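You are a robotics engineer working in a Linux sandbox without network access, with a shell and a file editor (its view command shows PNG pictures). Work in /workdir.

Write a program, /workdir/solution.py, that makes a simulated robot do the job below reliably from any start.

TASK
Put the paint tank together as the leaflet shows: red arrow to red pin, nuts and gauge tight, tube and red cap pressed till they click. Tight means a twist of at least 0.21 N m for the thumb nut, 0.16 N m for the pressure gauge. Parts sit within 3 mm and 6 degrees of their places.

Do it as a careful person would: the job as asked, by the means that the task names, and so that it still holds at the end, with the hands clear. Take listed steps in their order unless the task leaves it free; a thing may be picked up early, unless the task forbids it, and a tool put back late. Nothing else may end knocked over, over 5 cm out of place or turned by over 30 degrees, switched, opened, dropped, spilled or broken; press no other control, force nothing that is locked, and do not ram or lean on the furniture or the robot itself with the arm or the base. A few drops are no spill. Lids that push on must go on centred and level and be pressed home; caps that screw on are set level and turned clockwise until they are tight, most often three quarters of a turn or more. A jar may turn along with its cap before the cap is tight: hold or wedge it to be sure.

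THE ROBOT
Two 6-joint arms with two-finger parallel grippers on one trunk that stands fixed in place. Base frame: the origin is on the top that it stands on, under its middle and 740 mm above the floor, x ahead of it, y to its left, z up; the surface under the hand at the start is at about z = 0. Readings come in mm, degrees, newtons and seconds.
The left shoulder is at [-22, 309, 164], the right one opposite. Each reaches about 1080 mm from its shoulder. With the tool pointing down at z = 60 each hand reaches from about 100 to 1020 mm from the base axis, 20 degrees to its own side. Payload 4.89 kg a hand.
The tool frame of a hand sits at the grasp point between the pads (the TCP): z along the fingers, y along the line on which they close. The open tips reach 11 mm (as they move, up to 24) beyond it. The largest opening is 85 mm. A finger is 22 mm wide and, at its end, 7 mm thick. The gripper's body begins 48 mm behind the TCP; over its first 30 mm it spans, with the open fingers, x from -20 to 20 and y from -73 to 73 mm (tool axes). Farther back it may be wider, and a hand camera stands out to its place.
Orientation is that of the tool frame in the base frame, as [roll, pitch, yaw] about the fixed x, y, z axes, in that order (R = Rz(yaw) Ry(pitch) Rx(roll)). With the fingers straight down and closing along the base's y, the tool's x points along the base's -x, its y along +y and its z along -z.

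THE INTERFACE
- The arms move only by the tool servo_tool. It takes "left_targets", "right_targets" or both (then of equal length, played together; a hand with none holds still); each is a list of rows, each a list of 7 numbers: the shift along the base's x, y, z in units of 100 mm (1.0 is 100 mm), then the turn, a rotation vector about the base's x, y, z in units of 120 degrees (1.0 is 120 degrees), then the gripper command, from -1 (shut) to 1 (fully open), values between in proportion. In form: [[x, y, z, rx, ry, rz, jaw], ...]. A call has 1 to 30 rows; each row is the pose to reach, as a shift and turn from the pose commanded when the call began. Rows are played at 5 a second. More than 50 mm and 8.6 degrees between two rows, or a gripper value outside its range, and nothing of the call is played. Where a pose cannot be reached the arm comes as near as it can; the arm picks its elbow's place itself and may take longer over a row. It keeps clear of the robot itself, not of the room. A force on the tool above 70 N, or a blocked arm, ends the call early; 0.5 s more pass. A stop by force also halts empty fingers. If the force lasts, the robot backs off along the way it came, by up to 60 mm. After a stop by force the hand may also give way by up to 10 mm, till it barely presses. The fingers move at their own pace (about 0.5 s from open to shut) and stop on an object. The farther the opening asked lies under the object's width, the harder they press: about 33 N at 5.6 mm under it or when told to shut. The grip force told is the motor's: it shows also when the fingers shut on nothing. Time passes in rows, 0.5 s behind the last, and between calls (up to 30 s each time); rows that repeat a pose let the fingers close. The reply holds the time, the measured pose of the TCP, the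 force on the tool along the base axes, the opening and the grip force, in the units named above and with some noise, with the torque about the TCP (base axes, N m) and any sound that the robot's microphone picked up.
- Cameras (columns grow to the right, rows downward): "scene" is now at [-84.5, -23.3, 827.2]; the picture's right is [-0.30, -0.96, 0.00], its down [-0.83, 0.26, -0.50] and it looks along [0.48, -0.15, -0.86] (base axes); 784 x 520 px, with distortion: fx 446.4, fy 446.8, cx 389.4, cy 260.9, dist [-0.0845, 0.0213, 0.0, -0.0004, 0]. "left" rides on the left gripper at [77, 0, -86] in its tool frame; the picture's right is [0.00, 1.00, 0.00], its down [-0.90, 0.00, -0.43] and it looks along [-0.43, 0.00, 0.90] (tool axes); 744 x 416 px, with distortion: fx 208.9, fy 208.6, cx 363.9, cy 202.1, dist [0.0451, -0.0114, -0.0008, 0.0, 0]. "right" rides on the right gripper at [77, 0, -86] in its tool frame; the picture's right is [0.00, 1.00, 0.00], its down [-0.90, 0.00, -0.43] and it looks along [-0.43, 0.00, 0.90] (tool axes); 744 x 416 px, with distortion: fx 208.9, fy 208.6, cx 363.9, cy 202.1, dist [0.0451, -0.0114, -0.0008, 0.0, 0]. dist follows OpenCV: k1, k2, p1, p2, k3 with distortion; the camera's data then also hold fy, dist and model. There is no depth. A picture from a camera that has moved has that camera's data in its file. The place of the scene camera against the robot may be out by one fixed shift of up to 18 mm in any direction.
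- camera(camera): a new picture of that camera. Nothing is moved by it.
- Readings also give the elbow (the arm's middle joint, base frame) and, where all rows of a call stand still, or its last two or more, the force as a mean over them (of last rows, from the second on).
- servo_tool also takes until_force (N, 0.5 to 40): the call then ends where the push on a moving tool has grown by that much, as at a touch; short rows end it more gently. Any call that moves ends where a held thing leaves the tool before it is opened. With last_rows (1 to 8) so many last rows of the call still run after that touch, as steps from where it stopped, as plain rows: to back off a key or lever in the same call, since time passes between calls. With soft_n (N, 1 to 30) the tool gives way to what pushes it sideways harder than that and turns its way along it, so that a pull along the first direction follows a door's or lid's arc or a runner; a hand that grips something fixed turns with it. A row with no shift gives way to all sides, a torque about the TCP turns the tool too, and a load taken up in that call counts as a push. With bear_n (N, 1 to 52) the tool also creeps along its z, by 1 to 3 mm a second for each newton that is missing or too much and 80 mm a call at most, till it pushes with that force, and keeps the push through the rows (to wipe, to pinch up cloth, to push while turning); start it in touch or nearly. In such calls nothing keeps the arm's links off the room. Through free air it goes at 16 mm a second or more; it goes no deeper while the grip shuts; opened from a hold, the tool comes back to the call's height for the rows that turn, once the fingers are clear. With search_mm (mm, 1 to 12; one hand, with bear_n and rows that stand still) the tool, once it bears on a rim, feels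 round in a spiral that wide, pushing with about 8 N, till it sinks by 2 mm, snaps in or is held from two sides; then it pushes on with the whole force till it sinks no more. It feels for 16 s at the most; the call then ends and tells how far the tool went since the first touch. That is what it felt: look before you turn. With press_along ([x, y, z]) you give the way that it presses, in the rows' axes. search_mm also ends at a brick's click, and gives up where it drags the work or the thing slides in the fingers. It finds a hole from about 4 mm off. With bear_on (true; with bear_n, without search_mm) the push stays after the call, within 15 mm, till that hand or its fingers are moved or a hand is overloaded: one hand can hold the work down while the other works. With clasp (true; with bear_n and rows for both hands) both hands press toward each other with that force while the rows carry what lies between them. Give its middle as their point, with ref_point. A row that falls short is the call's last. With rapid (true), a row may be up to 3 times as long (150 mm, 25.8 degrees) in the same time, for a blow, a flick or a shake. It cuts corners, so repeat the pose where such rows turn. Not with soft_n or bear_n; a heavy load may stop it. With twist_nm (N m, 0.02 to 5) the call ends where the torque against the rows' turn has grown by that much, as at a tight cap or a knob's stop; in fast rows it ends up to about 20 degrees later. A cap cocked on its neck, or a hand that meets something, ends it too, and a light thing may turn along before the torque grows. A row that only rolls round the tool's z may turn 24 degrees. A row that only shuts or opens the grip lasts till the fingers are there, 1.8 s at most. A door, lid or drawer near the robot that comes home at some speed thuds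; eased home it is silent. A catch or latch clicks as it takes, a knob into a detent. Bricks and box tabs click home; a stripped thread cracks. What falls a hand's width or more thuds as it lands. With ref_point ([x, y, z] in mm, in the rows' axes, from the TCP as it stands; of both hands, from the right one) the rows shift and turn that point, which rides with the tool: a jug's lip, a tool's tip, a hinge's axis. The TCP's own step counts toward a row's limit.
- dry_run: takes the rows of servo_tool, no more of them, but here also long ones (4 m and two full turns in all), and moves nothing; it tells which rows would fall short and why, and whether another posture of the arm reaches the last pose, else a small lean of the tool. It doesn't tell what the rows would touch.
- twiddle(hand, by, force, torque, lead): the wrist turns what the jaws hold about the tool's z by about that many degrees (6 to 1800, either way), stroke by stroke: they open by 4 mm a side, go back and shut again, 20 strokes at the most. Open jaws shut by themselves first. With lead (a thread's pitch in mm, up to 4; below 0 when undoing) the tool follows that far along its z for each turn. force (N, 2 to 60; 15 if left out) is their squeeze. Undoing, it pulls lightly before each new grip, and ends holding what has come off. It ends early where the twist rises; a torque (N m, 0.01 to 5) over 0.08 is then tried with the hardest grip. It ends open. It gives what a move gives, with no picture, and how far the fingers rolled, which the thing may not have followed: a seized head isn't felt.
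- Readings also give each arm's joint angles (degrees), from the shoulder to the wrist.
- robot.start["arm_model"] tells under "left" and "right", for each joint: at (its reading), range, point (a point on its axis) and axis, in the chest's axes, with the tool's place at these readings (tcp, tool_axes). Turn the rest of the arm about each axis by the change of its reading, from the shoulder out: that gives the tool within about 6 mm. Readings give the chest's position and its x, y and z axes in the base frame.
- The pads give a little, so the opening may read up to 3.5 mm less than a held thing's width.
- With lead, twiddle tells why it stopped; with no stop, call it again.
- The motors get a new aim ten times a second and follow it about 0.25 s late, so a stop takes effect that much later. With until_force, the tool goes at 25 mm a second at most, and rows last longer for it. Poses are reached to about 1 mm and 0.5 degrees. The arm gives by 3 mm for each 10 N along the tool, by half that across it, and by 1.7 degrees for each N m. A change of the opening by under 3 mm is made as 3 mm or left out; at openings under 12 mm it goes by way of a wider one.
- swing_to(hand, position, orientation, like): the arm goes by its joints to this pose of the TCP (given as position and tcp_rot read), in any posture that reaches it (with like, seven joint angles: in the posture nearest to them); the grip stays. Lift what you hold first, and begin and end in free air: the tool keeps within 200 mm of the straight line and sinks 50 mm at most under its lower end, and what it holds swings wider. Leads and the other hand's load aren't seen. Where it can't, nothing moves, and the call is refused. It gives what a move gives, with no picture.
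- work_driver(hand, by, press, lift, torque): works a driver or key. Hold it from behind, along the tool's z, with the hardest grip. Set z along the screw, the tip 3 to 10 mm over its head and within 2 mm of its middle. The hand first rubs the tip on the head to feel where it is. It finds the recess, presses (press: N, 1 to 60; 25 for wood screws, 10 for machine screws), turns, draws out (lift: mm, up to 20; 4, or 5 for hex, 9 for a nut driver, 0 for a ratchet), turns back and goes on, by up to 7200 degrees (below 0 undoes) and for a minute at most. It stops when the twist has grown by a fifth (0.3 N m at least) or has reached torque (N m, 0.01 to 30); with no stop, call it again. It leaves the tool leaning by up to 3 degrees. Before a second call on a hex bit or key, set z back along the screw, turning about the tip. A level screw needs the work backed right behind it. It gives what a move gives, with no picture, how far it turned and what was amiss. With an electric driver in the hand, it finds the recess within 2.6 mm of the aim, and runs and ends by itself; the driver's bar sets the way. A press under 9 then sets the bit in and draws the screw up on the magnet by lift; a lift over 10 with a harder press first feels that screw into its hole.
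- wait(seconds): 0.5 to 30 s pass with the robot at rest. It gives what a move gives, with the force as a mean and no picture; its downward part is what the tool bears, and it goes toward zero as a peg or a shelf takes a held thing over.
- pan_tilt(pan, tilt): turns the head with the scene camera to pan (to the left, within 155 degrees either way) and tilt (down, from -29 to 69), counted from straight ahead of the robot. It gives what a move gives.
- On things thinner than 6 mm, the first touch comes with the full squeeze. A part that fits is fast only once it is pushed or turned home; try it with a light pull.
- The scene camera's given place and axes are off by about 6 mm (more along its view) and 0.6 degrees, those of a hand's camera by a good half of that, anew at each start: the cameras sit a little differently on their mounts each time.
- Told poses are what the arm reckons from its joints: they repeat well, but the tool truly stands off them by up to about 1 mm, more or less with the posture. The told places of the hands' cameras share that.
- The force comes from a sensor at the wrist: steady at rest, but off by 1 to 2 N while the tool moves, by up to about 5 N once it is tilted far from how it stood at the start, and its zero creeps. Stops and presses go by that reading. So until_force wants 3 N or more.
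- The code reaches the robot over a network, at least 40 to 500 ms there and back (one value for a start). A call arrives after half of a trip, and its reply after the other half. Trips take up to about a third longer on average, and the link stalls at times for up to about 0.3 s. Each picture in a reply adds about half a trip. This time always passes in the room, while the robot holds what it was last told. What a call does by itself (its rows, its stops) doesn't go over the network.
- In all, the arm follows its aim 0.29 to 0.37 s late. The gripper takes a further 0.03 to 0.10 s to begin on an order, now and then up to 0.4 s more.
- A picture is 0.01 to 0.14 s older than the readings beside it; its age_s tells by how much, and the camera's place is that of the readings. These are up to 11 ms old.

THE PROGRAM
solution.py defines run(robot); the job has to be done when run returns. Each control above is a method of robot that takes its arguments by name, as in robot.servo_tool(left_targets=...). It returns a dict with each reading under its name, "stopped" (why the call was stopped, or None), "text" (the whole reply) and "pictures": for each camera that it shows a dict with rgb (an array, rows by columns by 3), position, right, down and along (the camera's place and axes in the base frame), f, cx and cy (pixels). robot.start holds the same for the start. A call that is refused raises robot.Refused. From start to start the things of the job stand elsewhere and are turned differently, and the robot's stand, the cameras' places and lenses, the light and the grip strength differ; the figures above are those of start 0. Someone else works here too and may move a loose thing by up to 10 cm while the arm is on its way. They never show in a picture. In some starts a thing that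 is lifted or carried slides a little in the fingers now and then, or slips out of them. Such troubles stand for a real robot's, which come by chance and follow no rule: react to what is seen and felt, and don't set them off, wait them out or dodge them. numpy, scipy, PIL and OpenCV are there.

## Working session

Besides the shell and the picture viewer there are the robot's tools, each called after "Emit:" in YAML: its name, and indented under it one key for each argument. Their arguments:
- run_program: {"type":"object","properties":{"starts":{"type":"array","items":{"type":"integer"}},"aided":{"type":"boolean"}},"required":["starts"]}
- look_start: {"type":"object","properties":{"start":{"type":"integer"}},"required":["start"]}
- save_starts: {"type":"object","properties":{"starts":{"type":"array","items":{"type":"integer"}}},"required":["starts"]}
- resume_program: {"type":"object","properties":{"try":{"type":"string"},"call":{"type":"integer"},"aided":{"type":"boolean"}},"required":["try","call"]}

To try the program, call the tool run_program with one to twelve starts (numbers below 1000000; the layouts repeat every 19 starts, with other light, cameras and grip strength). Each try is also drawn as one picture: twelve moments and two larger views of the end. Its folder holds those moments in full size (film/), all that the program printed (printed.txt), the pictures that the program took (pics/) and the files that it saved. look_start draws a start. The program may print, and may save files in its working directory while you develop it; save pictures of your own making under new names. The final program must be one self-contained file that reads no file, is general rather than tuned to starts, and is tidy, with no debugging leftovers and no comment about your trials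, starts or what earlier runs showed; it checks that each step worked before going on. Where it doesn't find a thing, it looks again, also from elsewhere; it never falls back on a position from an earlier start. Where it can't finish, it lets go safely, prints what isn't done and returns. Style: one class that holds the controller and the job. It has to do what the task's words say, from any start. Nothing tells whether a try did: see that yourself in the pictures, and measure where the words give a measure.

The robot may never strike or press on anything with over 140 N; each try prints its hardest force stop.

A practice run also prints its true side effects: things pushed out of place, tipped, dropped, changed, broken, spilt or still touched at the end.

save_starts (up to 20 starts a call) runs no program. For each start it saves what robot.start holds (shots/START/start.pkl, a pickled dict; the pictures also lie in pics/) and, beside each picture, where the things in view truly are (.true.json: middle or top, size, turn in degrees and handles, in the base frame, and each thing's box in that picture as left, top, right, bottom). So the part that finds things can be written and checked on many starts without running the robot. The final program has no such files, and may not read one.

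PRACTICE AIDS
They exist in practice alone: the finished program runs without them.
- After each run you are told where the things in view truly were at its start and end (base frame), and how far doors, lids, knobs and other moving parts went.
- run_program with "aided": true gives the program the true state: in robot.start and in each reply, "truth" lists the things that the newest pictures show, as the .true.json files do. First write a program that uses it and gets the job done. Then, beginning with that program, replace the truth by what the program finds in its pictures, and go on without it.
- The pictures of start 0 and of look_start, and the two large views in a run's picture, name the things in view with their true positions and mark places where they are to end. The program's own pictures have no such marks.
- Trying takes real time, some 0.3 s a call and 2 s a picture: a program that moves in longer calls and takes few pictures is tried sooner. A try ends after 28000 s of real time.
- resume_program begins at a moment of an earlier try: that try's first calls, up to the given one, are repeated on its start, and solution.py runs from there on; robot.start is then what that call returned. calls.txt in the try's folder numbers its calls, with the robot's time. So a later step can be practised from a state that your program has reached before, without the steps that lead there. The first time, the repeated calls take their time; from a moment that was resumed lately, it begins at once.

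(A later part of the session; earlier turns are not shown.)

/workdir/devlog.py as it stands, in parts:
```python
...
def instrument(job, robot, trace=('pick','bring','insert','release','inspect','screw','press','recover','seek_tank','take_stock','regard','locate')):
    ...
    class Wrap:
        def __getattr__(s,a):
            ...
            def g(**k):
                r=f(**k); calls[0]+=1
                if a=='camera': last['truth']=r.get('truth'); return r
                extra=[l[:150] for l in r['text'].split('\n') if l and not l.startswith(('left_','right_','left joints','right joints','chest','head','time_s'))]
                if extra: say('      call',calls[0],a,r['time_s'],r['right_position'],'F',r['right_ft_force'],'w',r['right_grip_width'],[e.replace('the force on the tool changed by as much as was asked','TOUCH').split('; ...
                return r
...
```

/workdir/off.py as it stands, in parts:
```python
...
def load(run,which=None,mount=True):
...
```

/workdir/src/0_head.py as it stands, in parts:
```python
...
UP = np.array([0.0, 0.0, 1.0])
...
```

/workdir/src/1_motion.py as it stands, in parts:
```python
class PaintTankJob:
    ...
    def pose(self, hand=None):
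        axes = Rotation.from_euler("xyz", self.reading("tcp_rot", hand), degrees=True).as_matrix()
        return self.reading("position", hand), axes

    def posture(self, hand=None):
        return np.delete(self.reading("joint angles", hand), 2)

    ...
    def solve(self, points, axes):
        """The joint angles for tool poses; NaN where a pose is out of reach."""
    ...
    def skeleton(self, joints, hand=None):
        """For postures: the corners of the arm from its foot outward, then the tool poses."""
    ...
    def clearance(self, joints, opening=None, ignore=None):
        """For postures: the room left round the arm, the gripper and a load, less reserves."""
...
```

```bash
cd /workdir && ls runs/016_start1 && cut -c1-230 runs/016_start1/log.txt | sed -n 11,120p
```

```text
calls.txt
film
film.png
log.txt
pics
printed.txt
solution.py
views
      view 10 call 28 ['tour', 'look_from'] [('liner', [458.0, -338.0], 0.0, -90.0, 0), (' tank', [328.0, -145.0], 0.0, -90.0, 0)]
take_stock [] call 28 t 44
   [('tank', 329, -146), ('liner', 458, -339), ('cover', 373, 94), ('gasket', 314, -332), ('tube', 501, -504), ('gauge', 433, -489), ('nut', 475, -176), ('nut', 461, -68), ('nut', 157, 177), ('nut', 200, -110), ('cap', 122, -272),
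pick ['liner', (0, 0)] call 28 t 44
      view 11 call 32 ['install', 'pick'] [('liner', [458.0, -338.0], 0.0, -90.0, 0), (' tank', [328.0, -145.0], 0.0, -90.0, 0)]
   locate liner True [ 458.2 -339.     0. ] 0.0
      view 12 call 37 ['install', 'pick'] [('liner', [457.0, -340.0], 0.0, -91.0, 0), (' tank', [328.0, -145.0], 0.0, -90.0, 0)]
   hold lean 0 w 5.0 [-13.3 -19.8 133.5 116.2  88.4  56.8]
bring [(0, 0)] call 38 t 63
      view 13 call 41 ['install', 'bring'] [('liner', [329.0, -146.0], 179.0, -6.0, 0), (' tank', [328.0, -145.0], 0.0, -90.0, 0)]
   regard [ 327.9 -144.6  180.2  -80.     0.3    0.1] -> [ 0.6 -2.  -0.4  0.  -0.1  0.1]
   locate tank True [ 328.6 -145.8    0. ] 179.6
insert [(0, 0), np.float64(279.8749454588039)] call 41 t 67
   foot [ 328.9 -146.    28.7  -80.    -0.     0.2] [-0.2 -0.3  0.1]
release [] call 44 t 82
inspect ['liner', np.float64(187.0), 85.0] call 46 t 84
      view 14 call 50 ['do_step', 'inspect'] [('liner', [330.0, -147.0], 12.0, -5.0, 0), (' tank', [328.0, -145.0], 0.0, -90.0, 0)]
   locate tank True [ 328.8 -145.9    0. ] 179.7
   inspect [ 330.6 -147.    12.6  179.7    0.2   -0.4] off [ 1.8 -1.2]
pick ['gasket', (0, 0)] call 50 t 88
      view 15 call 54 ['install', 'pick'] [('asket', [313.0, -331.0], 0.0, -92.0, 0), (' tank', [328.0, -145.0], 0.0, -90.0, 0)]
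   locate gasket True [ 312.8 -332.     0. ] 0.0
      view 16 call 59 ['install', 'pick'] [('asket', [313.0, -333.0], 0.0, -93.0, 0), (' tank', [328.0, -145.0], 0.0, -90.0, 0)]
   hold lean -0 w 11.9 [-25.9 -31.  152.6 121.8  90.4 -25.6]
bring [(0, 0)] call 60 t 101
      view 17 call 63 ['install', 'bring'] [('asket', [329.0, -148.0], 181.0, -73.0, 0), (' tank', [328.0, -145.0], 0.0, -90.0, 0)]
   regard [ 329.1 -146.9  181.3  -70.3    0.3    0.2] -> [-0.1 -1.7  1.5  0.   0.1 -0. ]
   locate tank True [ 328.1 -145.4    0. ] 180.0
insert [(0, 0), np.float64(289.70153143208256)] call 63 t 104
      call 65 servo_tool 109.2 [349.9, -204.5, 142.4] F [0.4, -0.4, 1.0] w 11.9 ['stopped in row 16 (right hand): TOUCH']
   foot [ 328.6 -145.4  117.2  -70.3   -0.3    0. ] [ 0.4 -0.4  1. ]
release [] call 65 t 109
inspect ['gasket', np.float64(88.0), 85.0] call 67 t 112
      view 18 call 71 ['do_step', 'inspect'] [('asket', [329.0, -145.0], 112.0, -73.0, 0), (' tank', [328.0, -145.0], 0.0, -90.0, 0)]
   locate tank True [ 328.9 -145.6    0. ] 179.7
   inspect [ 329.8 -145.6  112.5  179.7   -0.2   -0.2] off [ 0.8 -0. ]
pick ['cover', (0, 0)] call 71 t 116
      view 19 call 75 ['install', 'pick'] [('cover', [373.0, 95.0], 0.0, -89.0, 0), (' tank', [328.0, -145.0], 0.0, -90.0, 0)]
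   locate cover True [372.9  94.1   0. ] 180.7
      view 20 call 80 ['install', 'pick'] [('cover', [373.0, 95.0], 0.0, -89.0, 0), (' tank', [328.0, -145.0], 0.0, -90.0, 0)]
      call 81 servo_tool 127.4 [372.9, 94.8, 76.1] F [0.6, -0.6, -0.1] w 0.0 ['stopped in row 5 (right hand): the held thing left the tool']
   !! pick Setback('the cover has left the fingers')
recover [] call 81 t 127
      view 21 call 87 ['tour', 'look_from'] [('cover', [373.0, 94.0], 0.0, -89.0, 0), (' tank', [328.0, -145.0], 0.0, -90.0, 0)]
      view 22 call 90 ['tour', 'look_from'] [('cover', [373.0, 94.0], 0.0, -89.0, 0), (' tank', [328.0, -145.0], 0.0, -90.0, 0)]
      view 23 call 93 ['tour', 'look_from'] [('cover', [373.0, 94.0], 0.0, -89.0, 0), (' tank', [328.0, -145.0], 0.0, -90.0, 0)]
      view 24 call 96 ['tour', 'look_from'] [('cover', [373.0, 94.0], 0.0, -89.0, 0), (' tank', [328.0, -145.0], 0.0, -90.0, 0)]
      view 25 call 99 ['tour', 'look_from'] [('cover', [373.0, 94.0], 0.0, -89.0, 0), (' tank', [328.0, -145.0], 0.0, -90.0, 0)]
      view 26 call 104 ['tour', 'look_from'] [('cover', [373.0, 94.0], 0.0, -89.0, 0), (' tank', [328.0, -145.0], 0.0, -90.0, 0)]
      view 27 call 107 ['tour', 'look_from'] [('cover', [373.0, 94.0], 0.0, -89.0, 0), (' tank', [328.0, -145.0], 0.0, -90.0, 0)]
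      view 28 call 110 ['tour', 'look_from'] [('cover', [373.0, 94.0], 0.0, -89.0, 0), (' tank', [328.0, -145.0], 0.0, -90.0, 0)]
take_stock [] call 110 t 171
   [('tank', 329, -146), ('liner', 329, -146), ('gasket', 329, -146), ('cover', 374, 94), ('tube', 501, -504), ('gauge', 433, -489), ('nut', 461, -68), ('nut', 475, -175), ('nut', 157, 177), ('nut', 200, -111), ('cap', 122, -272),
pick ['cover', (0, 0)] call 110 t 171
      view 29 call 114 ['install', 'pick'] [('cover', [373.0, 94.0], 0.0, -89.0, 0), (' tank', [328.0, -145.0], 0.0, -90.0, 0)]
   locate cover True [373.3  94.    0. ] 180.9
      view 30 call 119 ['install', 'pick'] [('cover', [373.0, 94.0], 0.0, -89.0, 0), (' tank', [328.0, -145.0], 0.0, -90.0, 0)]
   hold lean -0 w 24.1 [ 45.7  23.1 102.  124.9  89.8 -45.4]
bring [(0, 0)] call 120 t 190
      view 31 call 123 ['install', 'bring'] [('cover', [329.0, -145.0], 175.0, -90.0, 1), (' tank', [328.0, -145.0], 0.0, -90.0, 0)]
   regard [ 328.8 -145.   181.  -180.     0.1    0.1] -> [  0.4  -0.6  -3.3 359.9  -0.5   0.1]
   locate tank False [ 328.7 -145.6    0. ] 179.9
seek_tank [] call 123 t 193
      view 32 call 126 ['seek_tank', 'look_from'] [('cover', [519.0, -145.0], 224.0, -90.0, 1), (' tank', [328.0, -145.0], 0.0, -90.0, 0)]
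   locate tank True [ 328.5 -145.6    0. ] 180.0
      view 33 call 129 ['install', 'bring'] [('cover', [329.0, -145.0], 180.0, -90.0, 1), (' tank', [328.0, -145.0], 0.0, -90.0, 0)]
   regard [ 329.  -146.1  181.5  179.9    0.    -0.1] -> [-0.1  0.2 -0.3  0.   0.   0.1]
   locate tank False [ 328.5 -145.6    0. ] 180.0
insert [(0, 0), np.float64(180.0325756131168)] call 129 t 199
      call 131 servo_tool 204.4 [328.2, -144.9, 156.9] F [-0.2, -0.3, -4.6] w 24.1 ['stopped in row 14 (right hand): TOUCH']
   foot [ 328.4 -145.4  120.8  179.9    0.     0. ] [-0.2 -0.3 -4.6]
release [] call 131 t 204
inspect ['cover', np.float64(80.0), 85.0] call 133 t 207
      view 34 call 138 ['do_step', 'inspect'] [('cover', [328.0, -145.0], 120.0, -90.0, 0), (' tank', [328.0, -145.0], 0.0, -90.0, 0)]
   locate cover True [ 328.5 -146.   120. ] 179.8
   inspect [ 328.5 -146.   119.5  179.8   -0.7   -0.3] off [ 0. -0.]
pick ['nut', (79.0, 45.0)] call 138 t 215
      view 35 call 142 ['install', 'pick'] [('b nut', [460.0, -67.0], 0.0, 84.0, 0), (' tank', [328.0, -145.0], 0.0, -90.0, 0)]
   locate nut True [459.7 -67.6   0. ] 0.0
      view 36 call 147 ['install', 'pick'] [('b nut', [460.0, -67.0], 0.0, 84.0, 0), (' tank', [328.0, -145.0], 0.0, -90.0, 0)]
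   hold lean -0 w 27.7 [ 26.8  15.4 114.  129.4  89.9 146.8]
bring [(79.0, 45.0)] call 148 t 228
      view 37 call 151 ['install', 'bring'] [('b nut', [271.0, -202.0], 180.0, -136.0, 0), (' tank', [328.0, -145.0], 0.0, -90.0, 0)]
   regard [ 272.3 -201.5  180.4  -70.3   -0.     0.1] -> [ 0.2 -1.7  0.   0.   0.  -0. ]
   locate cover False [ 328.5 -146.   119.5] 179.8
seek_tank [] call 151 t 234
      view 38 call 154 ['seek_tank', 'look_from'] [('b nut', [264.0, 33.0], 230.0, -136.0, 0), (' tank', [328.0, -145.0], 0.0, -90.0, 0)]
   locate cover True [ 328.9 -146.3  119.5] 180.1
      view 39 call 157 ['install', 'bring'] [('b nut', [272.0, -202.0], 181.0, -135.0, 0), (' tank', [328.0, -145.0], 0.0, -90.0, 0)]
   regard [ 273.1 -202.8  180.9  -69.8   -0.     0.1] -> [ 0.2  0.4  0.   0.   0.  -0. ]
   locate cover False [ 328.9 -146.3  119.5] 180.1
insert [(79.0, 45.0), np.float64(290.10867242414247)] call 157 t 240
      call 159 servo_tool 243.8 [272.7, -201.4, 167.3] F [0.3, -0.2, -0.4] w 27.7 ['stopped in row 5 (right hand): TOUCH']
      call 162 servo_tool 247.0 [273.4, -201.7, 167.1] F [-0.2, 0.0, 0.5] w 27.7 ['stopped in row 4 (right hand): TOUCH']
      call 165 servo_tool 250.9 [272.4, -200.2, 160.2] F [-0.1, 0.4, 1.0] w 27.7 ['stopped in row 8 (right hand): TOUCH']
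   foot [ 273.3 -201.   133.5  -69.8   -0.2   -0.3] [-0.1  0.4  1. ]
release [] call 165 t 251
screw ['nut'] call 167 t 254
inspect ['nut', 27.5, 44] call 167 t 254
      view 40 call 171 ['<lambda>', 'inspect'] [('b nut', [272.0, -201.0], 133.0, -135.0, 0), (' tank', [328.0, -145.0], 0.0, -90.0, 0)]
   locate cover True [ 328.9 -144.9  119.5] 180.4
   inspect [ 273.5 -200.9  131.8  180.4    0.     0. ] off [0.  0.3]
pick ['nut', (79.0, 225.0)] call 171 t 256
      view 41 call 175 ['install', 'pick'] [('b nut', [474.0, -175.0], 0.0, 81.0, 0), (' tank', [328.0, -145.0], 0.0, -90.0, 0)]
   locate nut True [ 473.8 -175.2    0. ] 0.0
      view 42 call 180 ['install', 'pick'] [('b nut', [473.0, -176.0], 0.0, 81.0, 0), (' tank', [328.0, -145.0], 0.0, -90.0, 0)]
   hold lean 0 w 27.7 [  14.2    9.   122.5  131.7   89.7 -126.2]
bring [(79.0, 225.0)] call 181 t 272
      view 43 call 184 ['install', 'bring'] [('b nut', [384.0, -88.0], 181.0, -29.0, 0), (' tank', [328.0, -145.0], 0.0, -90.0, 0)]
   regard [384.6 -88.7 180.7 -59.7   0.2   0.1] -> [ 0.8  0.2  0.  -0.  -0.  -0. ]
```

```bash
cd /workdir && cat > lg.sh <<'E'
#!/bin/bash
# lg.sh run [from] [to]: compact log
grep -v "'tour'" runs/$1/log.txt | sed -e "s/np.float64//g; s/\.0\([],)]\)/\1/g; s/stopped in row [0-9]* (right hand): //; s/servo_tool //; s/'install', //; s/, (' tank'/ (T/; s/  */ /g; s/'//g" | sed -n "${2:-1},${3:-999}p" | cut -c1-${4:-150}
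E
chmod +x lg.sh; ./lg.sh 016_start1 100 262 | grep -v -e "^release" -e "^screw" -e "pick\] " 
```

```text
 hold lean 0 w 27.7 [ 14.2 9. 122.5 131.7 89.7 -126.2]
bring [(79, 225)] call 181 t 272
 view 43 call 184 [bring] [(b nut, [384, -88], 181, -29, 0) (T, [328, -145], 0, -90, 0)]
 regard [384.6 -88.7 180.7 -59.7 0.2 0.1] -> [ 0.8 0.2 0. -0. -0. -0. ]
 locate cover True [ 328.5 -145.7 119.5] 179.7
insert [(79, 225), (300.4286882479259)] call 184 t 277
 call 186 280.7 [383.4, -89.4, 160.9] F [-0.6, 0.1, 0.5] w 27.7 [TOUCH]
 foot [385.3 -89.8 133.4 -59.7 0. -0.2] [-0.6 0.1 0.5]
inspect [nut, 27.5, 44] call 188 t 283
 view 44 call 192 [<lambda>, inspect] [(b nut, [384, -89], 133, -29, 0) (T, [328, -145], 0, -90, 0)]
 locate cover False [ 328.5 -145.7 119.5] 179.7
 !! inspect Setback(the tank is not where it was)
 !! screw Setback(the tank is not where it was)
recover [] call 192 t 286
take_stock [] call 221 t 328
 [(tank, 329, -146), (liner, 329, -146), (gasket, 329, -146), (cover, 329, -146), (nut, 273, -201), (nut, 385, -90), (tube, 501, -504), (gauge, 433, -
inspect [nut, 27.5, 44] call 221 t 328
 view 53 call 225 [<lambda>, inspect] [(b nut, [384, -89], 133, -29, 0) (T, [328, -145], 0, -90, 0)]
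 locate cover False [ 328.7 -145.8 119.5] 179.7
 !! inspect Setback(the tank is not where it was)
 !! screw Setback(the tank is not where it was)
recover [] call 225 t 337
take_stock [] call 254 t 378
 [(tank, 329, -146), (liner, 329, -146), (gasket, 329, -146), (cover, 329, -146), (nut, 273, -201), (nut, 385, -90), (tube, 501, -503), (gauge, 433, -
inspect [nut, 27.5, 44] call 254 t 378
 view 62 call 258 [<lambda>, inspect] [(b nut, [384, -89], 133, -29, 0) (T, [328, -145], 0, -90, 0)]
 locate cover True [ 328.3 -145.4 119.5] 179.7
 inspect [384.6 -89.4 133.2 179.7 0. 0. ] off [0.1 0.5]
pick [nut, (79, 135)] call 258 t 387
 locate nut False [ 199.6 -110.7 0. ] 0.0
 !! pick Setback(the nut is not where it was)
recover [] call 262 t 394
 call 264 396.8 [196.4, -111.3, 105.6] F [-0.4, -0.4, -1.1] w 56.2 [the right forearm leant on something, up to 40 N, hardest press of base, trunk or 
 call 265 397.8 [196.1, -111.6, 104.7] F [0.4, -0.4, -0.7] w 85.3 [the right forearm leant on something, up to 61 N, hardest press of base, trunk or a
 call 266 400.2 [374, -145.1, 262.1] F [0.1, -0.4, 0.3] w 85.3 [the right forearm leant on something, up to 59 N, hardest press of base, trunk or arm 
 call 267 wait 401.3 [373.7, -145.1, 262] F [0.2, -0.5, 0.4] w 85.3 [hardest press of base, trunk or arm so far: 61 N]
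 call 269 403.2 [429, 4.4, 340.2] F [0.2, -0.4, 0.4] w 85.3 [hardest press of base, trunk or arm so far: 61 N]
 call 270 wait 404.3 [428.9, 4.2, 340.3] F [0.1, -0.5, 0.8] w 85.3 [hardest press of base, trunk or arm so far: 61 N]
 call 272 407.6 [327.8, -120.7, 399.8] F [0.1, 0, 0.3] w 85.3 [hardest press of base, trunk or arm so far: 61 N]
 call 273 wait 408.7 [327.9, -120.5, 399.8] F [-0.2, 0.3, -0.1] w 85.3 [hardest press of base, trunk or arm so far: 61 N]
 call 275 411.9 [269, 85, 340.7] F [0.6, -0.4, 1.1] w 85.3 [hardest press of base, trunk or arm so far: 61 N]
 call 276 wait 413.0 [269.1, 84.6, 340.9] F [0.4, -0.1, 0.7] w 85.3 [hardest press of base, trunk or arm so far: 61 N]
 call 278 415.1 [322.5, -145.5, 259] F [-0.1, -0.7, 0] w 85.3 [hardest press of base, trunk or arm so far: 61 N]
 call 279 wait 416.2 [322.8, -145.2, 259.1] F [0.2, -0.4, -0.1] w 85.3 [hardest press of base, trunk or arm so far: 61 N]
 call 281 421.3 [345.6, -241.7, 301.1] F [0.5, -0.6, 0.2] w 85.3 [hardest press of base, trunk or arm so far: 61 N]
 call 282 426.1 [332.5, -326, 335.1] F [0, -0.4, 0] w 85.3 [hardest press of base, trunk or arm so far: 61 N]
 call 283 427.6 [328.8, -336.8, 340.4] F [-0.6, 0, -0.1] w 85.3 [hardest press of base, trunk or arm so far: 61 N]
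 call 284 wait 428.7 [328.7, -336.7, 340.3] F [-0.5, -0.1, -0.1] w 85.3 [hardest press of base, trunk or arm so far: 61 N]
 call 286 431.6 [327.8, -169.9, 400] F [-0.3, 0, 0.1] w 85.3 [hardest press of base, trunk or arm so far: 61 N]
 call 287 wait 432.7 [327.8, -170.3, 400] F [0, -0.2, -0.1] w 85.3 [hardest press of base, trunk or arm so far: 61 N]
 call 289 436.0 [458.2, -337.4, 339.3] F [0.1, 0.1, 0.4] w 85.3 [hardest press of base, trunk or arm so far: 61 N]
 call 290 wait 437.0 [458, -337.1, 339.4] F [-0.2, -0.1, 0.4] w 85.3 [hardest press of base, trunk or arm so far: 61 N]
take_stock [] call 291 t 437
 [(tank, 328, -147), (liner, 328, -147), (gasket, 328, -147), (cover, 328, -147), (nut, 272, -202), (nut, 384, -91), (tube, 501, -504), (gauge, 433, -
pick [nut, (79, 135)] call 291 t 437
 call 292 443.1 [458, -337.1, 339.3] F [0, 0.2, 0.1] w 44.6 [hardest press of base, trunk or arm so far: 61 N]
 call 293 446.5 [249.8, -28.7, 68] F [0, 0.4, 0.5] w 44.3 [hardest press of base, trunk or arm so far: 61 N]
 call 294 wait 447.5 [249.9, -28.7, 68.2] F [0.2, 0.1, 0.1] w 44.3 [hardest press of base, trunk or arm so far: 61 N]
 locate nut True [252.1 -30.5 0. ] 0.0
 call 296 448.6 [250.2, -28.6, 67.1] F [0, -0.1, 1.1] w 44.3 [hardest press of base, trunk or arm so far: 61 N]
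 call 297 450.9 [249.8, -28.4, 27.7] F [0.4, 0.3, 0.3] w 44.3 [hardest press of base, trunk or arm so far: 61 N]
 call 298 452.5 [249.8, -28.4, 27.9] F [0.4, 0.2, 0.9] w 27.7 [hardest press of base, trunk or arm so far: 61 N]
 call 299 wait 453.6 [249.8, -28.4, 27.9] F [0.2, 0.2, 0.9] w 27.7 [hardest press of base, trunk or arm so far: 61 N]
 call 301 455.4 [249.7, -28.4, 82.9] F [0.6, -0.5, -0.1] w 27.7 [hardest press of base, trunk or arm so far: 61 N]
 hold lean 10 w 27.7 [ 52.1 5.2 127.6 132.6 100.4 91.8]
bring [(79, 135)] call 301 t 455
 call 302 458.2 [380.6, -202.3, 209.5] F [0.4, 0.6, -0.2] w 27.4 [hardest press of base, trunk or arm so far: 61 N]
 call 303 wait 459.3 [380.5, -202.1, 209.4] F [0.8, 0.6, 0.2] w 27.4 [hardest press of base, trunk or arm so far: 61 N]
 view 74 call 304 [bring] [(b nut, [382, -202], 181, -138, 0) (T, [328, -145], 0, -90, 0)]
 regard [ 383.5 -201.8 181.5 -80.5 -0.2 0.2] -> [-0. -1.1 0. 0. 0. -0. ]
 locate cover True [ 328.6 -145.9 119.5] 179.0
insert [(79, 135), (279.88325471904716)] call 304 t 459
 call 305 461.1 [380.5, -202.1, 171.6] F [0.8, -0.5, -0.4] w 27.4 [hardest press of base, trunk or arm so far: 61 N]
 call 306 462.4 [380.7, -202.4, 169] F [-0.3, -0.1, 0.7] w 27.4 [hardest press of base, trunk or arm so far: 61 N, TOUCH]
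 call 307 463.2 [380.4, -202.1, 172] F [-0.2, -0.7, -0.5] w 27.4 [hardest press of base, trunk or arm so far: 61 N]
 call 308 464.1 [381.5, -202.5, 171.9] F [0, 0.1, -0.4] w 27.4 [hardest press of base, trunk or arm so far: 61 N]
 call 309 466.3 [381.5, -201.4, 161.3] F [-0.2, 0.1, 1.1] w 26.6 [hardest press of base, trunk or arm so far: 61 N, TOUCH]
 foot [ 384.6 -202.1 133.4 -80. -0.2 -0.1] [-0.2 0.1 1.1]
 call 310 467.4 [381.5, -201.4, 161.3] F [-0.4, 0.1, 0.6] w 43.6 [hardest press of base, trunk or arm so far: 61 N]
 call 311 468.8 [381.5, -202, 201.2] F [-0.2, -0.8, -0.4] w 43.9 [hardest press of base, trunk or arm so far: 61 N]
inspect [nut, 27.5, 44] call 311 t 469
 call 312 469.7 [381.6, -202, 201.1] F [0.5, -0.7, -0.6] w 43.9 [hardest press of base, trunk or arm so far: 61 N]
 call 313 470.8 [383.9, -202.6, 201.7] F [0.2, 0.1, 0.5] w 43.6 [hardest press of base, trunk or arm so far: 61 N]
 call 314 wait 471.9 [383.9, -202.6, 201.6] F [0.3, 0.4, 0.4] w 43.6 [hardest press of base, trunk or arm so far: 61 N]
 view 75 call 315 [<lambda>, inspect] [(b nut, [383, -201], 133, -137, 0) (T, [328, -145], 0, -90, 0)]
 locate cover True [ 328.2 -146. 119.5] 180.0
 inspect [ 384.2 -201.6 133.4 180. 0. 0. ] off [0.1 0.3]
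pick [nut, (79, 315)] call 315 t 472
 call 316 473.2 [383.9, -202.6, 201.6] F [0.4, 0.1, 0] w 43.6 [hardest press of base, trunk or arm so far: 61 N]
 call 317 476.7 [157.6, 175.1, 68.3] F [-0.5, -0.4, 0.3] w 43.6 [hardest press of base, trunk or arm so far: 61 N]
 call 318 wait 477.8 [158.1, 174.7, 67.6] F [-0.2, -0.9, 0.3] w 43.6 [hardest press of base, trunk or arm so far: 61 N]
 locate nut True [156. 177.6 0. ] 0.0
 call 320 478.9 [157, 175, 67.3] F [-0.5, -0.2, 0] w 43.6 [hardest press of base, trunk or arm so far: 61 N]
 call 321 481.1 [157, 175, 27.9] F [-0.1, -0.5, 0.4] w 43.6 [hardest press of base, trunk or arm so far: 61 N]
 call 322 482.8 [157, 175, 28] F [0.2, -0.7, 1] w 27.7 [hardest press of base, trunk or arm so far: 61 N]
 call 323 wait 483.9 [157, 175, 28] F [0.3, -0.5, 0.7] w 27.7 [hardest press of base, trunk or arm so far: 61 N]
 call 325 485.7 [156.8, 174.2, 83.9] F [0, -0.1, -0.7] w 27.7 [hardest press of base, trunk or arm so far: 61 N]
 hold lean 10 w 27.7 [ 65. 20.6 109.5 137.5 83. -44.6]
bring [(79, 315)] call 325 t 486
 call 326 490.2 [270.4, -88, 208.2] F [-0.1, 0, -0.3] w 27.7 [hardest press of base, trunk or arm so far: 61 N]
 call 327 wait 491.3 [270.4, -87.8, 208.2] F [-0.2, -0.5, -0.2] w 27.7 [hardest press of base, trunk or arm so far: 61 N]
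 view 78 call 328 [bring] [(b nut, [273, -90], 180, 151, 0) (T, [328, -145], 0, -90, 0)]
 regard [ 272.7 -89.6 180.2 -130. -0.1 -0.2] -> [ 0.8 -2. 0. 0. 0. 0. ]
 locate cover False [ 328.2 -146. 119.5] 180.0
seek_tank [] call 328 t 491
 call 329 493.3 [450.9, -0.8, 258.2] F [-0.1, -0.1, -0.1] w 27.7 [hardest press of base, trunk or arm so far: 61 N]
 call 330 wait 494.4 [450.5, -0.9, 258] F [0.3, -0.1, 0.1] w 27.7 [hardest press of base, trunk or arm so far: 61 N]
 view 79 call 331 [seek_tank, look_from] [(b nut, [450, -1], 227, 151, 10) (T, [328, -145], 0, -90, 0)]
 locate cover True [ 328.1 -147.2 119.5] 179.1
 call 332 496.3 [270.3, -86.7, 208.2] F [0.4, 0.4, -0.1] w 27.7 [hardest press of base, trunk or arm so far: 61 N]
 call 333 wait 497.4 [270.5, -86.6, 208.2] F [0, 0.2, 0.1] w 27.7 [hardest press of base, trunk or arm so far: 61 N]
 view 80 call 334 [bring] [(b nut, [273, -89], 180, 150, 0) (T, [328, -145], 0, -90, 0)]
 regard [ 273.3 -90.5 180.2 -131.1 -0.1 0.1] -> [-0. 0.1 0. 0. 0. -0. ]
 locate cover False [ 328.1 -147.2 119.5] 179.1
insert [(79, 315), (229.11060786504265)] call 334 t 497
 call 335 499.1 [270.1, -86.4, 172.5] F [0.3, -0.3, 0.3] w 27.7 [hardest press of base, trunk or arm so far: 61 N]
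 call 336 501.2 [269.2, -87, 161.4] F [-0.1, 0.6, 1.8] w 27.7 [hardest press of base, trunk or arm so far: 61 N, TOUCH]
 foot [ 272. -90.8 133.4 -130.6 -0.2 0.3] [-0.1 0.6 1.8]
 call 337 502.3 [270, -87.2, 161.6] F [0.6, -0.1, 0.9] w 44.3 [hardest press of base, trunk or arm so far: 61 N]
 call 338 503.7 [270.3, -87.3, 201.8] F [0.8, 0.4, 0.6] w 44.3 [hardest press of base, trunk or arm so far: 61 N]
inspect [nut, 27.5, 44] call 338 t 504
 call 339 504.6 [270.3, -87.2, 201.7] F [1, 0.4, 0.4] w 44.3 [hardest press of base, trunk or arm so far: 61 N]
 call 340 507.5 [272.8, -90.5, 200.5] F [0.4, -0.1, 0.6] w 44.3 [hardest press of base, trunk or arm so far: 61 N]
 call 341 wait 508.6 [272.8, -90.5, 200.5] F [0.5, -0.1, 0.4] w 44.3 [hardest press of base, trunk or arm so far: 61 N]
 view 81 call 342 [<lambda>, inspect] [(b nut, [271, -89], 133, 150, 0) (T, [327, -145], 0, -90, 0)]
 locate cover True [ 328.1 -147. 119.5] 180.0
 inspect [274.3 -87.6 127.9 180. 0. 0. ] off [2.1 3.5]
pick [gauge, (47.5, 90)] call 342 t 509
 call 343 510.2 [272.8, -90.5, 200.5] F [0.3, -0.1, 0.1] w 58.3 [hardest press of base, trunk or arm so far: 61 N]
 call 344 513.5 [433.8, -481.8, 110.3] F [1, 0.3, 1] w 58.3 [hardest press of base, trunk or arm so far: 61 N]
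 call 345 wait 514.6 [433.5, -481.5, 109.8] F [0.8, 0.2, 0.9] w 58.3 [hardest press of base, trunk or arm so far: 61 N]
 locate gauge True [ 433.2 -488.3 30. ] 0.0
 call 347 515.7 [432.9, -482.3, 109.5] F [0.9, 1, 1.3] w 58.3 [hardest press of base, trunk or arm so far: 61 N]
 call 348 518.1 [433.5, -482.3, 69.4] F [0.8, 0.4, 1.9] w 58.3 [hardest press of base, trunk or arm so far: 61 N]
 call 349 519.8 [433.8, -481.8, 69.5] F [0.4, 0.2, 4.5] w 41.8 [hardest press of base, trunk or arm so far: 61 N]
 call 350 wait 520.9 [433.8, -481.8, 69.5] F [0.3, 0.4, 4.4] w 41.8 [hardest press of base, trunk or arm so far: 61 N]
 call 352 522.7 [433.3, -481.8, 124.2] F [0.9, 0.5, 0.5] w 41.8 [hardest press of base, trunk or arm so far: 61 N]
 hold lean -31 w 41.8 [ -11.5 -4.5 137.3 139.5 119.8 -102.9]
bring [(47.5, 90)] call 352 t 523
 call 353 525.4 [334.5, -192.4, 227.8] F [0, 0.5, 0.8] w 41.8 [hardest press of base, trunk or arm so far: 61 N]
 call 354 wait 526.5 [334.5, -192.6, 227.7] F [0, -0.2, 0.5] w 41.8 [hardest press of base, trunk or arm so far: 61 N]
 view 84 call 355 [bring] [(gauge, [329, -195], 188, -172, 0) (T, [327, -145], 0, -90, 0)]
 regard [ 328.2 -194. 188.2 -69.8 0.5 -0. ] -> [ 0.8 -1.3 0. 0. -0. 0. ]
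 locate cover False [ 328.1 -147. 119.5] 180.0
seek_tank [] call 355 t 526
 call 356 529.0 [262.6, 31.9, 278.5] F [0.6, -0.5, -0.6] w 41.8 [hardest press of base, trunk or arm so far: 61 N]
 call 357 wait 530.0 [262.9, 31.6, 278.4] F [0.3, -0.3, -0.8] w 41.8 [hardest press of base, trunk or arm so far: 61 N]
```

```bash
cd /workdir && ./lg.sh 016_start2 5 120 | grep -v -e "^release" -e "^screw" -e "pick\] " | awk '!/TOUCH/ || c++<8'
```

```text
 [(tank, 328, -245), (liner, 455, -433), (cover, 415, -34), (gasket, 303, -439), (tube, 476, -562), (gauge, 407, -570), (nut, 468, -225), (nut, 451, -
pick [liner, (0, 0)] call 28 t 46
 locate liner True [ 455.1 -433.9 0. ] 0.0
 hold lean 0 w 4.8 [-12. -8.8 125.3 116.9 92.9 -1.9]
bring [(0, 0)] call 38 t 67
 view 13 call 41 [bring] [(liner, [328, -243], 179, -78, 1) (T, [328, -245], 0, -90, 0)]
 regard [ 327.8 -244.9 180.2 110.2 0.2 0.2] -> [ 0.8 1. -2.5 0. -0.1 0.1]
 locate tank True [ 327.8 -245. 0. ] 180.2
insert [(0, 0), (470.04547745441903)] call 41 t 70
 foot [ 327.9 -245.4 28.6 109.7 -0.1 -0.1] [ 0. 0. -0.4]
inspect [liner, (187), 85] call 46 t 88
 view 14 call 50 [do_step, inspect] [(liner, [327, -243], 12, -78, 1) (T, [328, -245], 0, -90, 0)]
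 locate tank True [ 328.1 -244.9 0. ] 179.8
 inspect [ 326.2 -243.2 12.5 179.8 0.1 0.7] off [-1.9 1.7]
pick [gasket, (0, 0)] call 50 t 91
 locate gasket True [ 303.5 -439.7 0. ] 0.0
 hold lean 0 w 12.0 [-33.5 -17.8 146.6 128.9 90.4 76.6]
bring [(0, 0)] call 60 t 107
 view 17 call 63 [bring] [(asket, [329, -246], 181, 40, 0) (T, [328, -245], 0, -90, 0)]
 regard [ 328.2 -245.2 180.8 109.7 -0. 0.3] -> [ 0.5 -0.5 -0.2 0. -0. -0.1]
 locate tank True [ 327.9 -244.9 0. ] 179.9
insert [(0, 0), (469.84581666171164)] call 63 t 113
 call 65 118.6 [306.5, -184.6, 141.9] F [0.1, 0.3, -1.2] w 12.0 [stops so far: 1, the hardest at 70 N, the force on the tool passed its limit at 70 N 
 foot [ 327.9 -245.1 116. 109.7 -0.5 0.1] [ 0.1 0.3 -1.2]
 call 66 119.8 [306.3, -184.6, 141.7] F [0, 0.4, -0.2] w 29.9 [stops so far: 1, the hardest at 70 N]
 call 67 121.4 [306.3, -184.7, 181.9] F [-0.1, 0.1, -0.4] w 29.9 [stops so far: 1, the hardest at 70 N]
inspect [gasket, (88), 85] call 67 t 121
 call 68 122.7 [306.4, -184.7, 182.1] F [0.2, 0, -0.3] w 85.1 [stops so far: 1, the hardest at 70 N]
 call 69 123.9 [327.2, -244.3, 240] F [0.5, 0.3, -0.4] w 85.1 [stops so far: 1, the hardest at 70 N]
 call 70 wait 125.1 [327.2, -244.2, 239.7] F [0.2, 0.4, -0.5] w 85.1 [stops so far: 1, the hardest at 70 N]
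 view 18 call 71 [do_step, inspect] [(asket, [328, -244], 112, 40, 0) (T, [328, -245], 0, -90, 0)]
 locate tank True [ 328. -245.2 0. ] 179.9
 inspect [ 328.2 -244.9 111.3 179.9 0.2 0. ] off [0.2 0.4]
pick [cover, (0, 0)] call 71 t 125
 call 72 126.6 [327.2, -244.2, 239.7] F [0.5, 0.3, -0.4] w 43.9 [stops so far: 1, the hardest at 70 N]
 call 73 129.8 [414.6, -33.6, 72.4] F [0.5, 0, -0.2] w 43.9 [stops so far: 1, the hardest at 70 N]
 call 74 wait 130.9 [414.6, -33.7, 72.3] F [0.1, -0.1, 0.2] w 43.9 [stops so far: 1, the hardest at 70 N]
 locate cover True [415. -34.5 0. ] 186.5
 call 76 132.2 [415.1, -35.1, 72.3] F [0.1, 0, 0] w 43.9 [stops so far: 1, the hardest at 70 N]
 call 77 134.6 [414.9, -33.9, 33] F [0.1, 0.3, 0.7] w 43.9 [stops so far: 1, the hardest at 70 N]
 call 78 135.9 [414.7, -34, 32.8] F [-0.2, -0.2, 0.4] w 23.9 [stops so far: 1, the hardest at 70 N]
 call 79 wait 137.1 [414.7, -34, 32.8] F [0, -0.1, 0.3] w 23.9 [stops so far: 1, the hardest at 70 N]
 call 81 139.1 [414.5, -34.3, 87.8] F [-0.1, 0.2, -5.5] w 23.9 [stops so far: 1, the hardest at 70 N]
 hold lean 0 w 23.9 [ 32.6 13.8 115.2 129.1 89.9 -64.2]
bring [(0, 0)] call 81 t 139
 call 82 141.3 [328.1, -244.9, 213.9] F [0.5, 0.5, -5.2] w 23.9 [stops so far: 1, the hardest at 70 N]
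 call 83 wait 142.4 [328.4, -244.6, 213.6] F [0.7, 0.4, -4.9] w 23.9 [stops so far: 1, the hardest at 70 N]
 view 21 call 84 [bring] [(cover, [329, -245], 180, -90, 0) (T, [328, -245], 0, -90, 0)]
 regard [ 328.5 -245.3 180.8 179.8 -0.3 0.2] -> [-0.1 0.6 -0.2 -0.2 0.7 0.2]
 locate tank False [ 328. -245.2 0. ] 179.9
seek_tank [] call 84 t 142
 call 85 144.7 [519, -245.8, 263] F [-0.1, 0.1, -5.6] w 23.9 [stops so far: 1, the hardest at 70 N]
 call 86 wait 145.8 [518.5, -245.7, 263.2] F [0, 0, -5.4] w 23.9 [stops so far: 1, the hardest at 70 N]
 view 22 call 87 [seek_tank, look_from] [(cover, [519, -246], 222, -91, 1) (T, [328, -245], 0, -90, 0)]
 locate tank True [ 327.8 -244.9 0. ] 180.2
 call 88 147.9 [326.3, -244.3, 213.1] F [0.4, 0.3, -5.1] w 23.9 [stops so far: 1, the hardest at 70 N]
 call 89 wait 149.1 [326.7, -244.3, 213.2] F [0.4, 0, -5.4] w 23.9 [stops so far: 1, the hardest at 70 N]
 view 23 call 90 [bring] [(cover, [327, -245], 171, -90, 2) (T, [328, -245], 0, -90, 0)]
 regard [ 327. -244.6 180.2 -179.9 0.1 -0.1] -> [0. 0. 0. 0. 0. 0.]
 locate tank False [ 327.8 -244.9 0. ] 180.2
insert [(0, 0), (180.16544496326227)] call 90 t 149
 call 91 151.0 [326.8, -244.4, 177.1] F [0, 0, -4.7] w 23.9 [stops so far: 1, the hardest at 70 N]
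 call 92 154.0 [327.8, -244.9, 158.9] F [0.1, 0, -5.2] w 23.9 [stops so far: 1, the hardest at 70 N, TOUCH]
 call 93 155.2 [327.9, -245, 177] F [0.2, 0.3, -5.3] w 23.9 [stops so far: 1, the hardest at 70 N]
 call 94 156.2 [328.3, -244.1, 177.6] F [0, 0.4, -5.2] w 23.9 [stops so far: 1, the hardest at 70 N]
 call 95 159.1 [328.6, -244.5, 159.1] F [-0.2, 0.3, -4.5] w 23.9 [stops so far: 1, the hardest at 70 N, TOUCH]
 call 96 160.3 [328.4, -244.6, 176.6] F [0.1, 0.1, -5.6] w 23.9 [stops so far: 1, the hardest at 70 N]
 call 97 161.2 [328, -243.4, 177.3] F [0.4, -0.1, -5.5] w 23.9 [stops so far: 1, the hardest at 70 N]
 call 98 164.2 [327.8, -243.6, 159.1] F [0.4, 0.1, -4.9] w 23.9 [stops so far: 1, the hardest at 70 N, TOUCH]
 call 99 165.4 [327.8, -243.7, 176.5] F [0.3, 0.1, -5.6] w 23.9 [stops so far: 1, the hardest at 70 N]
 call 100 166.3 [327.4, -243.6, 177.2] F [-0.1, 0.2, -5.2] w 23.9 [stops so far: 1, the hardest at 70 N]
 call 101 169.4 [327.3, -243.9, 159.2] F [0.2, -0.3, -4.9] w 23.9 [stops so far: 1, the hardest at 70 N, TOUCH]
 call 102 170.6 [327, -244.1, 176.6] F [0.3, 0.3, -5.7] w 23.9 [stops so far: 1, the hardest at 70 N]
 call 103 171.5 [327, -244.1, 176.9] F [0.2, 0.2, -5.6] w 23.9 [stops so far: 1, the hardest at 70 N]
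 call 104 174.5 [326.1, -244.8, 159.1] F [0.1, 0.3, -4.8] w 23.9 [stops so far: 1, the hardest at 70 N, TOUCH]
 call 105 175.7 [326.3, -244.8, 176.9] F [0.5, 0.1, -5.6] w 23.9 [stops so far: 1, the hardest at 70 N]
 call 106 176.6 [327.1, -245.4, 177.1] F [0.3, 0.3, -5.3] w 23.9 [stops so far: 1, the hardest at 70 N]
 call 107 179.6 [326.9, -245.7, 159.2] F [0.8, 0.3, -4.7] w 23.9 [stops so far: 1, the hardest at 70 N, TOUCH]
 call 108 180.7 [326.9, -245.3, 176.5] F [0.7, 0.7, -5.4] w 23.9 [stops so far: 1, the hardest at 70 N]
 call 109 181.7 [328.1, -245.2, 177.2] F [0, 0.1, -5.6] w 23.9 [stops so far: 1, the hardest at 70 N]
 call 110 184.7 [327.7, -245.3, 158.9] F [0.2, 0.1, -4.1] w 23.9 [stops so far: 1, the hardest at 70 N, TOUCH]
 call 111 185.8 [327.2, -245.7, 177.2] F [0.7, -0.3, -5.4] w 23.9 [stops so far: 1, the hardest at 70 N]
 call 112 186.8 [329.5, -244.1, 176.9] F [-1.8, -3, -5.8] w 23.9 [stops so far: 1, the hardest at 70 N]
 call 113 188.5 [329.3, -244, 171] F [-0.3, 0, -5.3] w 23.9 [stops so far: 1, the hardest at 70 N, TOUCH]
 call 114 189.5 [329.7, -243.9, 177.3] F [-0.4, 0.7, -5] w 23.9 [stops so far: 1, the hardest at 70 N]
 call 115 190.6 [329.7, -243.4, 177] F [0, 0.4, -4] w 23.9 [stops so far: 1, the hardest at 70 N]
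 call 117 194.4 [328, -242.8, 176] F [-1.7, -2.5, -6.1] w 23.9 [stops so far: 1, the hardest at 70 N]
 call 118 195.3 [328.8, -243.2, 178] F [-1.8, -2.5, -5.7] w 23.9 [stops so far: 1, the hardest at 70 N]
 call 120 199.3 [328, -242.7, 177.1] F [-0.7, -2.7, -5.6] w 23.9 [stops so far: 1, the hardest at 70 N]
 call 121 200.2 [327.5, -243, 177.3] F [-0.6, -1.2, -5.4] w 23.9 [stops so far: 1, the hardest at 70 N]
 call 123 204.4 [327.3, -241.9, 177.5] F [0.5, 0.2, -5.2] w 23.9 [stops so far: 1, the hardest at 70 N]
 call 124 205.4 [326.3, -242.9, 176.5] F [2.5, -1.1, -5.4] w 23.9 [stops so far: 1, the hardest at 70 N]
 call 126 209.5 [325.9, -243.7, 176.9] F [0.3, 0.1, -5.2] w 23.9 [stops so far: 1, the hardest at 70 N]
 call 127 210.4 [326.2, -244.1, 177.2] F [1.6, -1.6, -5.5] w 23.9 [stops so far: 1, the hardest at 70 N]
 call 129 214.5 [325.4, -244.2, 176.7] F [0.7, 0.3, -5.1] w 23.9 [stops so far: 1, the hardest at 70 N]
 call 130 215.5 [325.4, -244.2, 177.1] F [0.4, 0.2, -5.5] w 23.9 [stops so far: 1, the hardest at 70 N]
 call 132 219.5 [325.9, -244.8, 176.1] F [4.1, 3.8, -6.2] w 23.9 [stops so far: 1, the hardest at 70 N]
 call 133 220.5 [326.7, -244.7, 177.5] F [3.8, 4, -6.4] w 23.9 [stops so far: 1, the hardest at 70 N]
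 call 135 223.7 [326.3, -245.2, 175.8] F [7, 6.4, -7.4] w 23.9 [stops so far: 1, the hardest at 70 N]
 call 136 224.9 [326.9, -246.2, 176.4] F [4.9, 6.1, -7.2] w 23.9 [stops so far: 1, the hardest at 70 N]
```

```bash
cd /workdir && sed -i "s/'head','time_s'))\]/'head','time_s','hardest press','stops so far'))]/" devlog.py && cat > lg.sh <<'E'
#!/bin/bash
# lg.sh run [from] [to]: compact log
grep -v "'tour'" runs/$1/log.txt | grep -v -E "\['(hardest press|stops so far)[^']*'\]" | sed -E "s/'(hardest press|stops so far)[^']*', //; s/np.float64//g; s/\.0([],)])/\1/g; s/stopped in row [0-9]* \(right hand\): //; s/servo_tool //; s/'install', //; s/, \(' tank'/ (T/; s/  */ /g; s/'//g" | grep -v -e "^release" -e "pick\] " | sed -n "${2:-1},${3:-999}p" | cut -c1-${4:-150}
E
grep -E "call (264|265|266) " runs/016_start1/log.txt | cut -c1-330; grep -E "call 65 " runs/016_start2/log.txt | head -1| cut -c1-400; grep -n "70 N (" runs/016_start2/log.txt | cut -c1-300;  grep -c . runs/016_start1/log.txt
python3 - <<'E'
from off import *
np.set_printoptions(precision=0,suppress=True,linewidth=200)
J,V=load('runs/016_start1',[63]); v=V[0]; print(v.d['who'],J.reply['right_position'],J.reply['right_tcp_rot'],J.posture(),J.reply['right_elbow'],J.reply['head pan, tilt'])
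print(J.skeleton(J.posture()[None])[0][0]); print(J.clearance(J.posture()[None]))
p,R=J.pose(); q=J.solve((p+40*UP)[None],R[None]); print(q,J.clearance(q)); print(J.skeleton(q)[0][0])
print(J.skeleton(J.posture('left')[None],'left')[0][0])
E
./lg.sh 016_start1 | grep -n -A28 "pick .tube" | head -50
```

```text
      call 264 servo_tool 396.8 [196.4, -111.3, 105.6] F [-0.4, -0.4, -1.1] w 56.2 ['the right forearm leant on something, up to 40 N', 'hardest press of base, trunk or arm so far: 40 N']
      call 265 servo_tool 397.8 [196.1, -111.6, 104.7] F [0.4, -0.4, -0.7] w 85.3 ['the right forearm leant on something, up to 61 N', 'hardest press of base, trunk or arm so far: 61 N']
      call 266 servo_tool 400.2 [374.0, -145.1, 262.1] F [0.1, -0.4, 0.3] w 85.3 ['the right forearm leant on something, up to 59 N', 'hardest press of base, trunk or arm so far: 61 N']
      call 65 servo_tool 118.6 [306.5, -184.6, 141.9] F [0.1, 0.3, -1.2] w 12.0 ['stops so far: 1, the hardest at 70 N', 'stopped in row 16 (right hand): the force on the tool passed its limit at 70 N (the readings are from after the stop)']
40:      call 65 servo_tool 118.6 [306.5, -184.6, 141.9] F [0.1, 0.3, -1.2] w 12.0 ['stops so far: 1, the hardest at 70 N', 'stopped in row 16 (right hand): the force on the tool passed its limit at 70 N (the readings are from after the stop)']
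267:      call 256 servo_tool 397.1 [327.6, -242.2, 169.9] F [0.3, 0.1, -0.2] w 0.0 ['stops so far: 2, the hardest at 70 N', 'stopped in row 7 (right hand): the force on the tool passed its limit at 70 N (the readings are from after the stop)']
760
['run', 'work', 'do_step', 'install', 'pick', 'look'] [196.9, -110.5, 66.6] [179.8, 10.1, -179.9] [ 48.  -9. 147. 145.  97.  48.] [9.1, -467.0, 583.0] [-14.9, 61.6]
[[  60. -420.   54.]
 [  60. -420.  164.]
 [ -51. -322.  164.]
 [ -97. -374.  583.]
 [   9. -467.  583.]
 [ 184. -270.  293.]
 [  89. -186.  293.]
 [ 155. -111.  306.]
 [ 172. -111.  207.]]
[16.]
[[ 48. -16. 144. 135.  97.  48.]] [-3.]
[[  60. -420.   54.]
 [  60. -420.  164.]
 [ -51. -322.  164.]
 [-127. -408.  573.]
 [ -22. -502.  573.]
 [ 184. -270.  333.]
 [  89. -186.  333.]
 [ 154. -111.  345.]
 [ 172. -111.  246.]]
[[ 60. 420.  54.]
 [ 60. 420. 164.]
 [120. 285. 164.]
 [-31. 218. 556.]
 [-88. 347. 556.]
 [248. 496. 692.]
 [299. 380. 692.]
 [391. 420. 691.]
 [390. 420. 591.]]
183:pick [tube, (0, 0)] call 369 t 543
184- locate tube True [ 502.2 -503.3 4. ] 0.0
185- hold lean -40 w 17.6 [ -7.4 5.5 112.5 107.5 128.8 -73.5]
186-bring [(0, 0)] call 379 t 556
187- view 90 call 382 [bring] [( tube, [328, -147], 187, -94, 0) (T, [327, -145], 0, -90, 0)]
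188- regard [ 328.6 -146.7 186.8 -10.9 0.1 -0. ] -> [ 0.2 -0.2 0. 0. -0. 0. ]
189- locate cover False [ 328.5 -147.1 119.5] 179.0
190-seek_tank [] call 382 t 560
191- view 91 call 385 [seek_tank, look_from] [( tube, [522, -148], 257, -91, 40) (T, [327, -145], 0, -90, 0)]
192- locate cover True [ 328. -147.2 119.5] 188.4
193- view 92 call 388 [bring] [( tube, [328, -146], 185, -94, 1) (T, [327, -145], 0, -90, 0)]
194- regard [ 329.1 -145.5 185.6 -11.6 0.6 -0.3] -> [ 0.1 -0.5 0. -0. -0. 0. ]
195- locate cover False [ 328. -147.2 119.5] 188.4
196-insert [(0, 0), (348.35915011651605)] call 388 t 566
197- call 391 582.0 [329.3, -138.5, 171.6] F [0.7, 0.7, 2.9] w 17.6 [TOUCH]
198- call 396 600.0 [330.2, -138.2, 171.7] F [0.8, 0.5, 2.1] w 17.6 [TOUCH]
199- call 400 616.0 [329.6, -137.5, 182.3] F [0.9, 0.8, 1.6] w 17.6 [TOUCH]
200- call 404 630.7 [329.2, -137.7, 193.7] F [1.2, 0.1, 1.4] w 17.6 [TOUCH]
201- call 407 635.1 [328.3, -138.1, 287.5] F [0.9, 0.6, 1.9] w 17.6 [TOUCH]
202- call 410 638.1 [328.4, -139.4, 287.6] F [0.4, 0.3, 2.5] w 17.6 [TOUCH]
203- call 413 641.2 [330.3, -139, 287.7] F [1.1, -0.1, 2.5] w 17.6 [TOUCH]
204- call 418 657.4 [330.9, -138.5, 171.5] F [1.3, 0.8, 2.6] w 17.6 [TOUCH]
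205- call 422 674.6 [330.4, -137.4, 171.4] F [0.7, 0, 2.3] w 17.6 [TOUCH]
206- call 426 689.0 [329.7, -136.5, 199.5] F [0.9, 0.6, 0.9] w 17.6 [TOUCH]
207- call 429 693.4 [329.3, -136.6, 287.6] F [1.1, 0.6, 1.6] w 17.6 [TOUCH]
208- call 432 696.5 [327.9, -136.2, 287.5] F [1.3, 0.4, 2.6] w 17.6 [TOUCH]
209- call 435 699.5 [327.7, -137.5, 287.4] F [1.2, 0.5, 1.8] w 17.6 [TOUCH]
210- call 438 702.5 [327.2, -139.4, 287.5] F [0.7, -0.2, 2.8] w 17.6 [TOUCH]
211- call 441 705.7 [327.7, -139.5, 287.5] F [1.5, 0.1, 2.3] w 17.6 [TOUCH]
```

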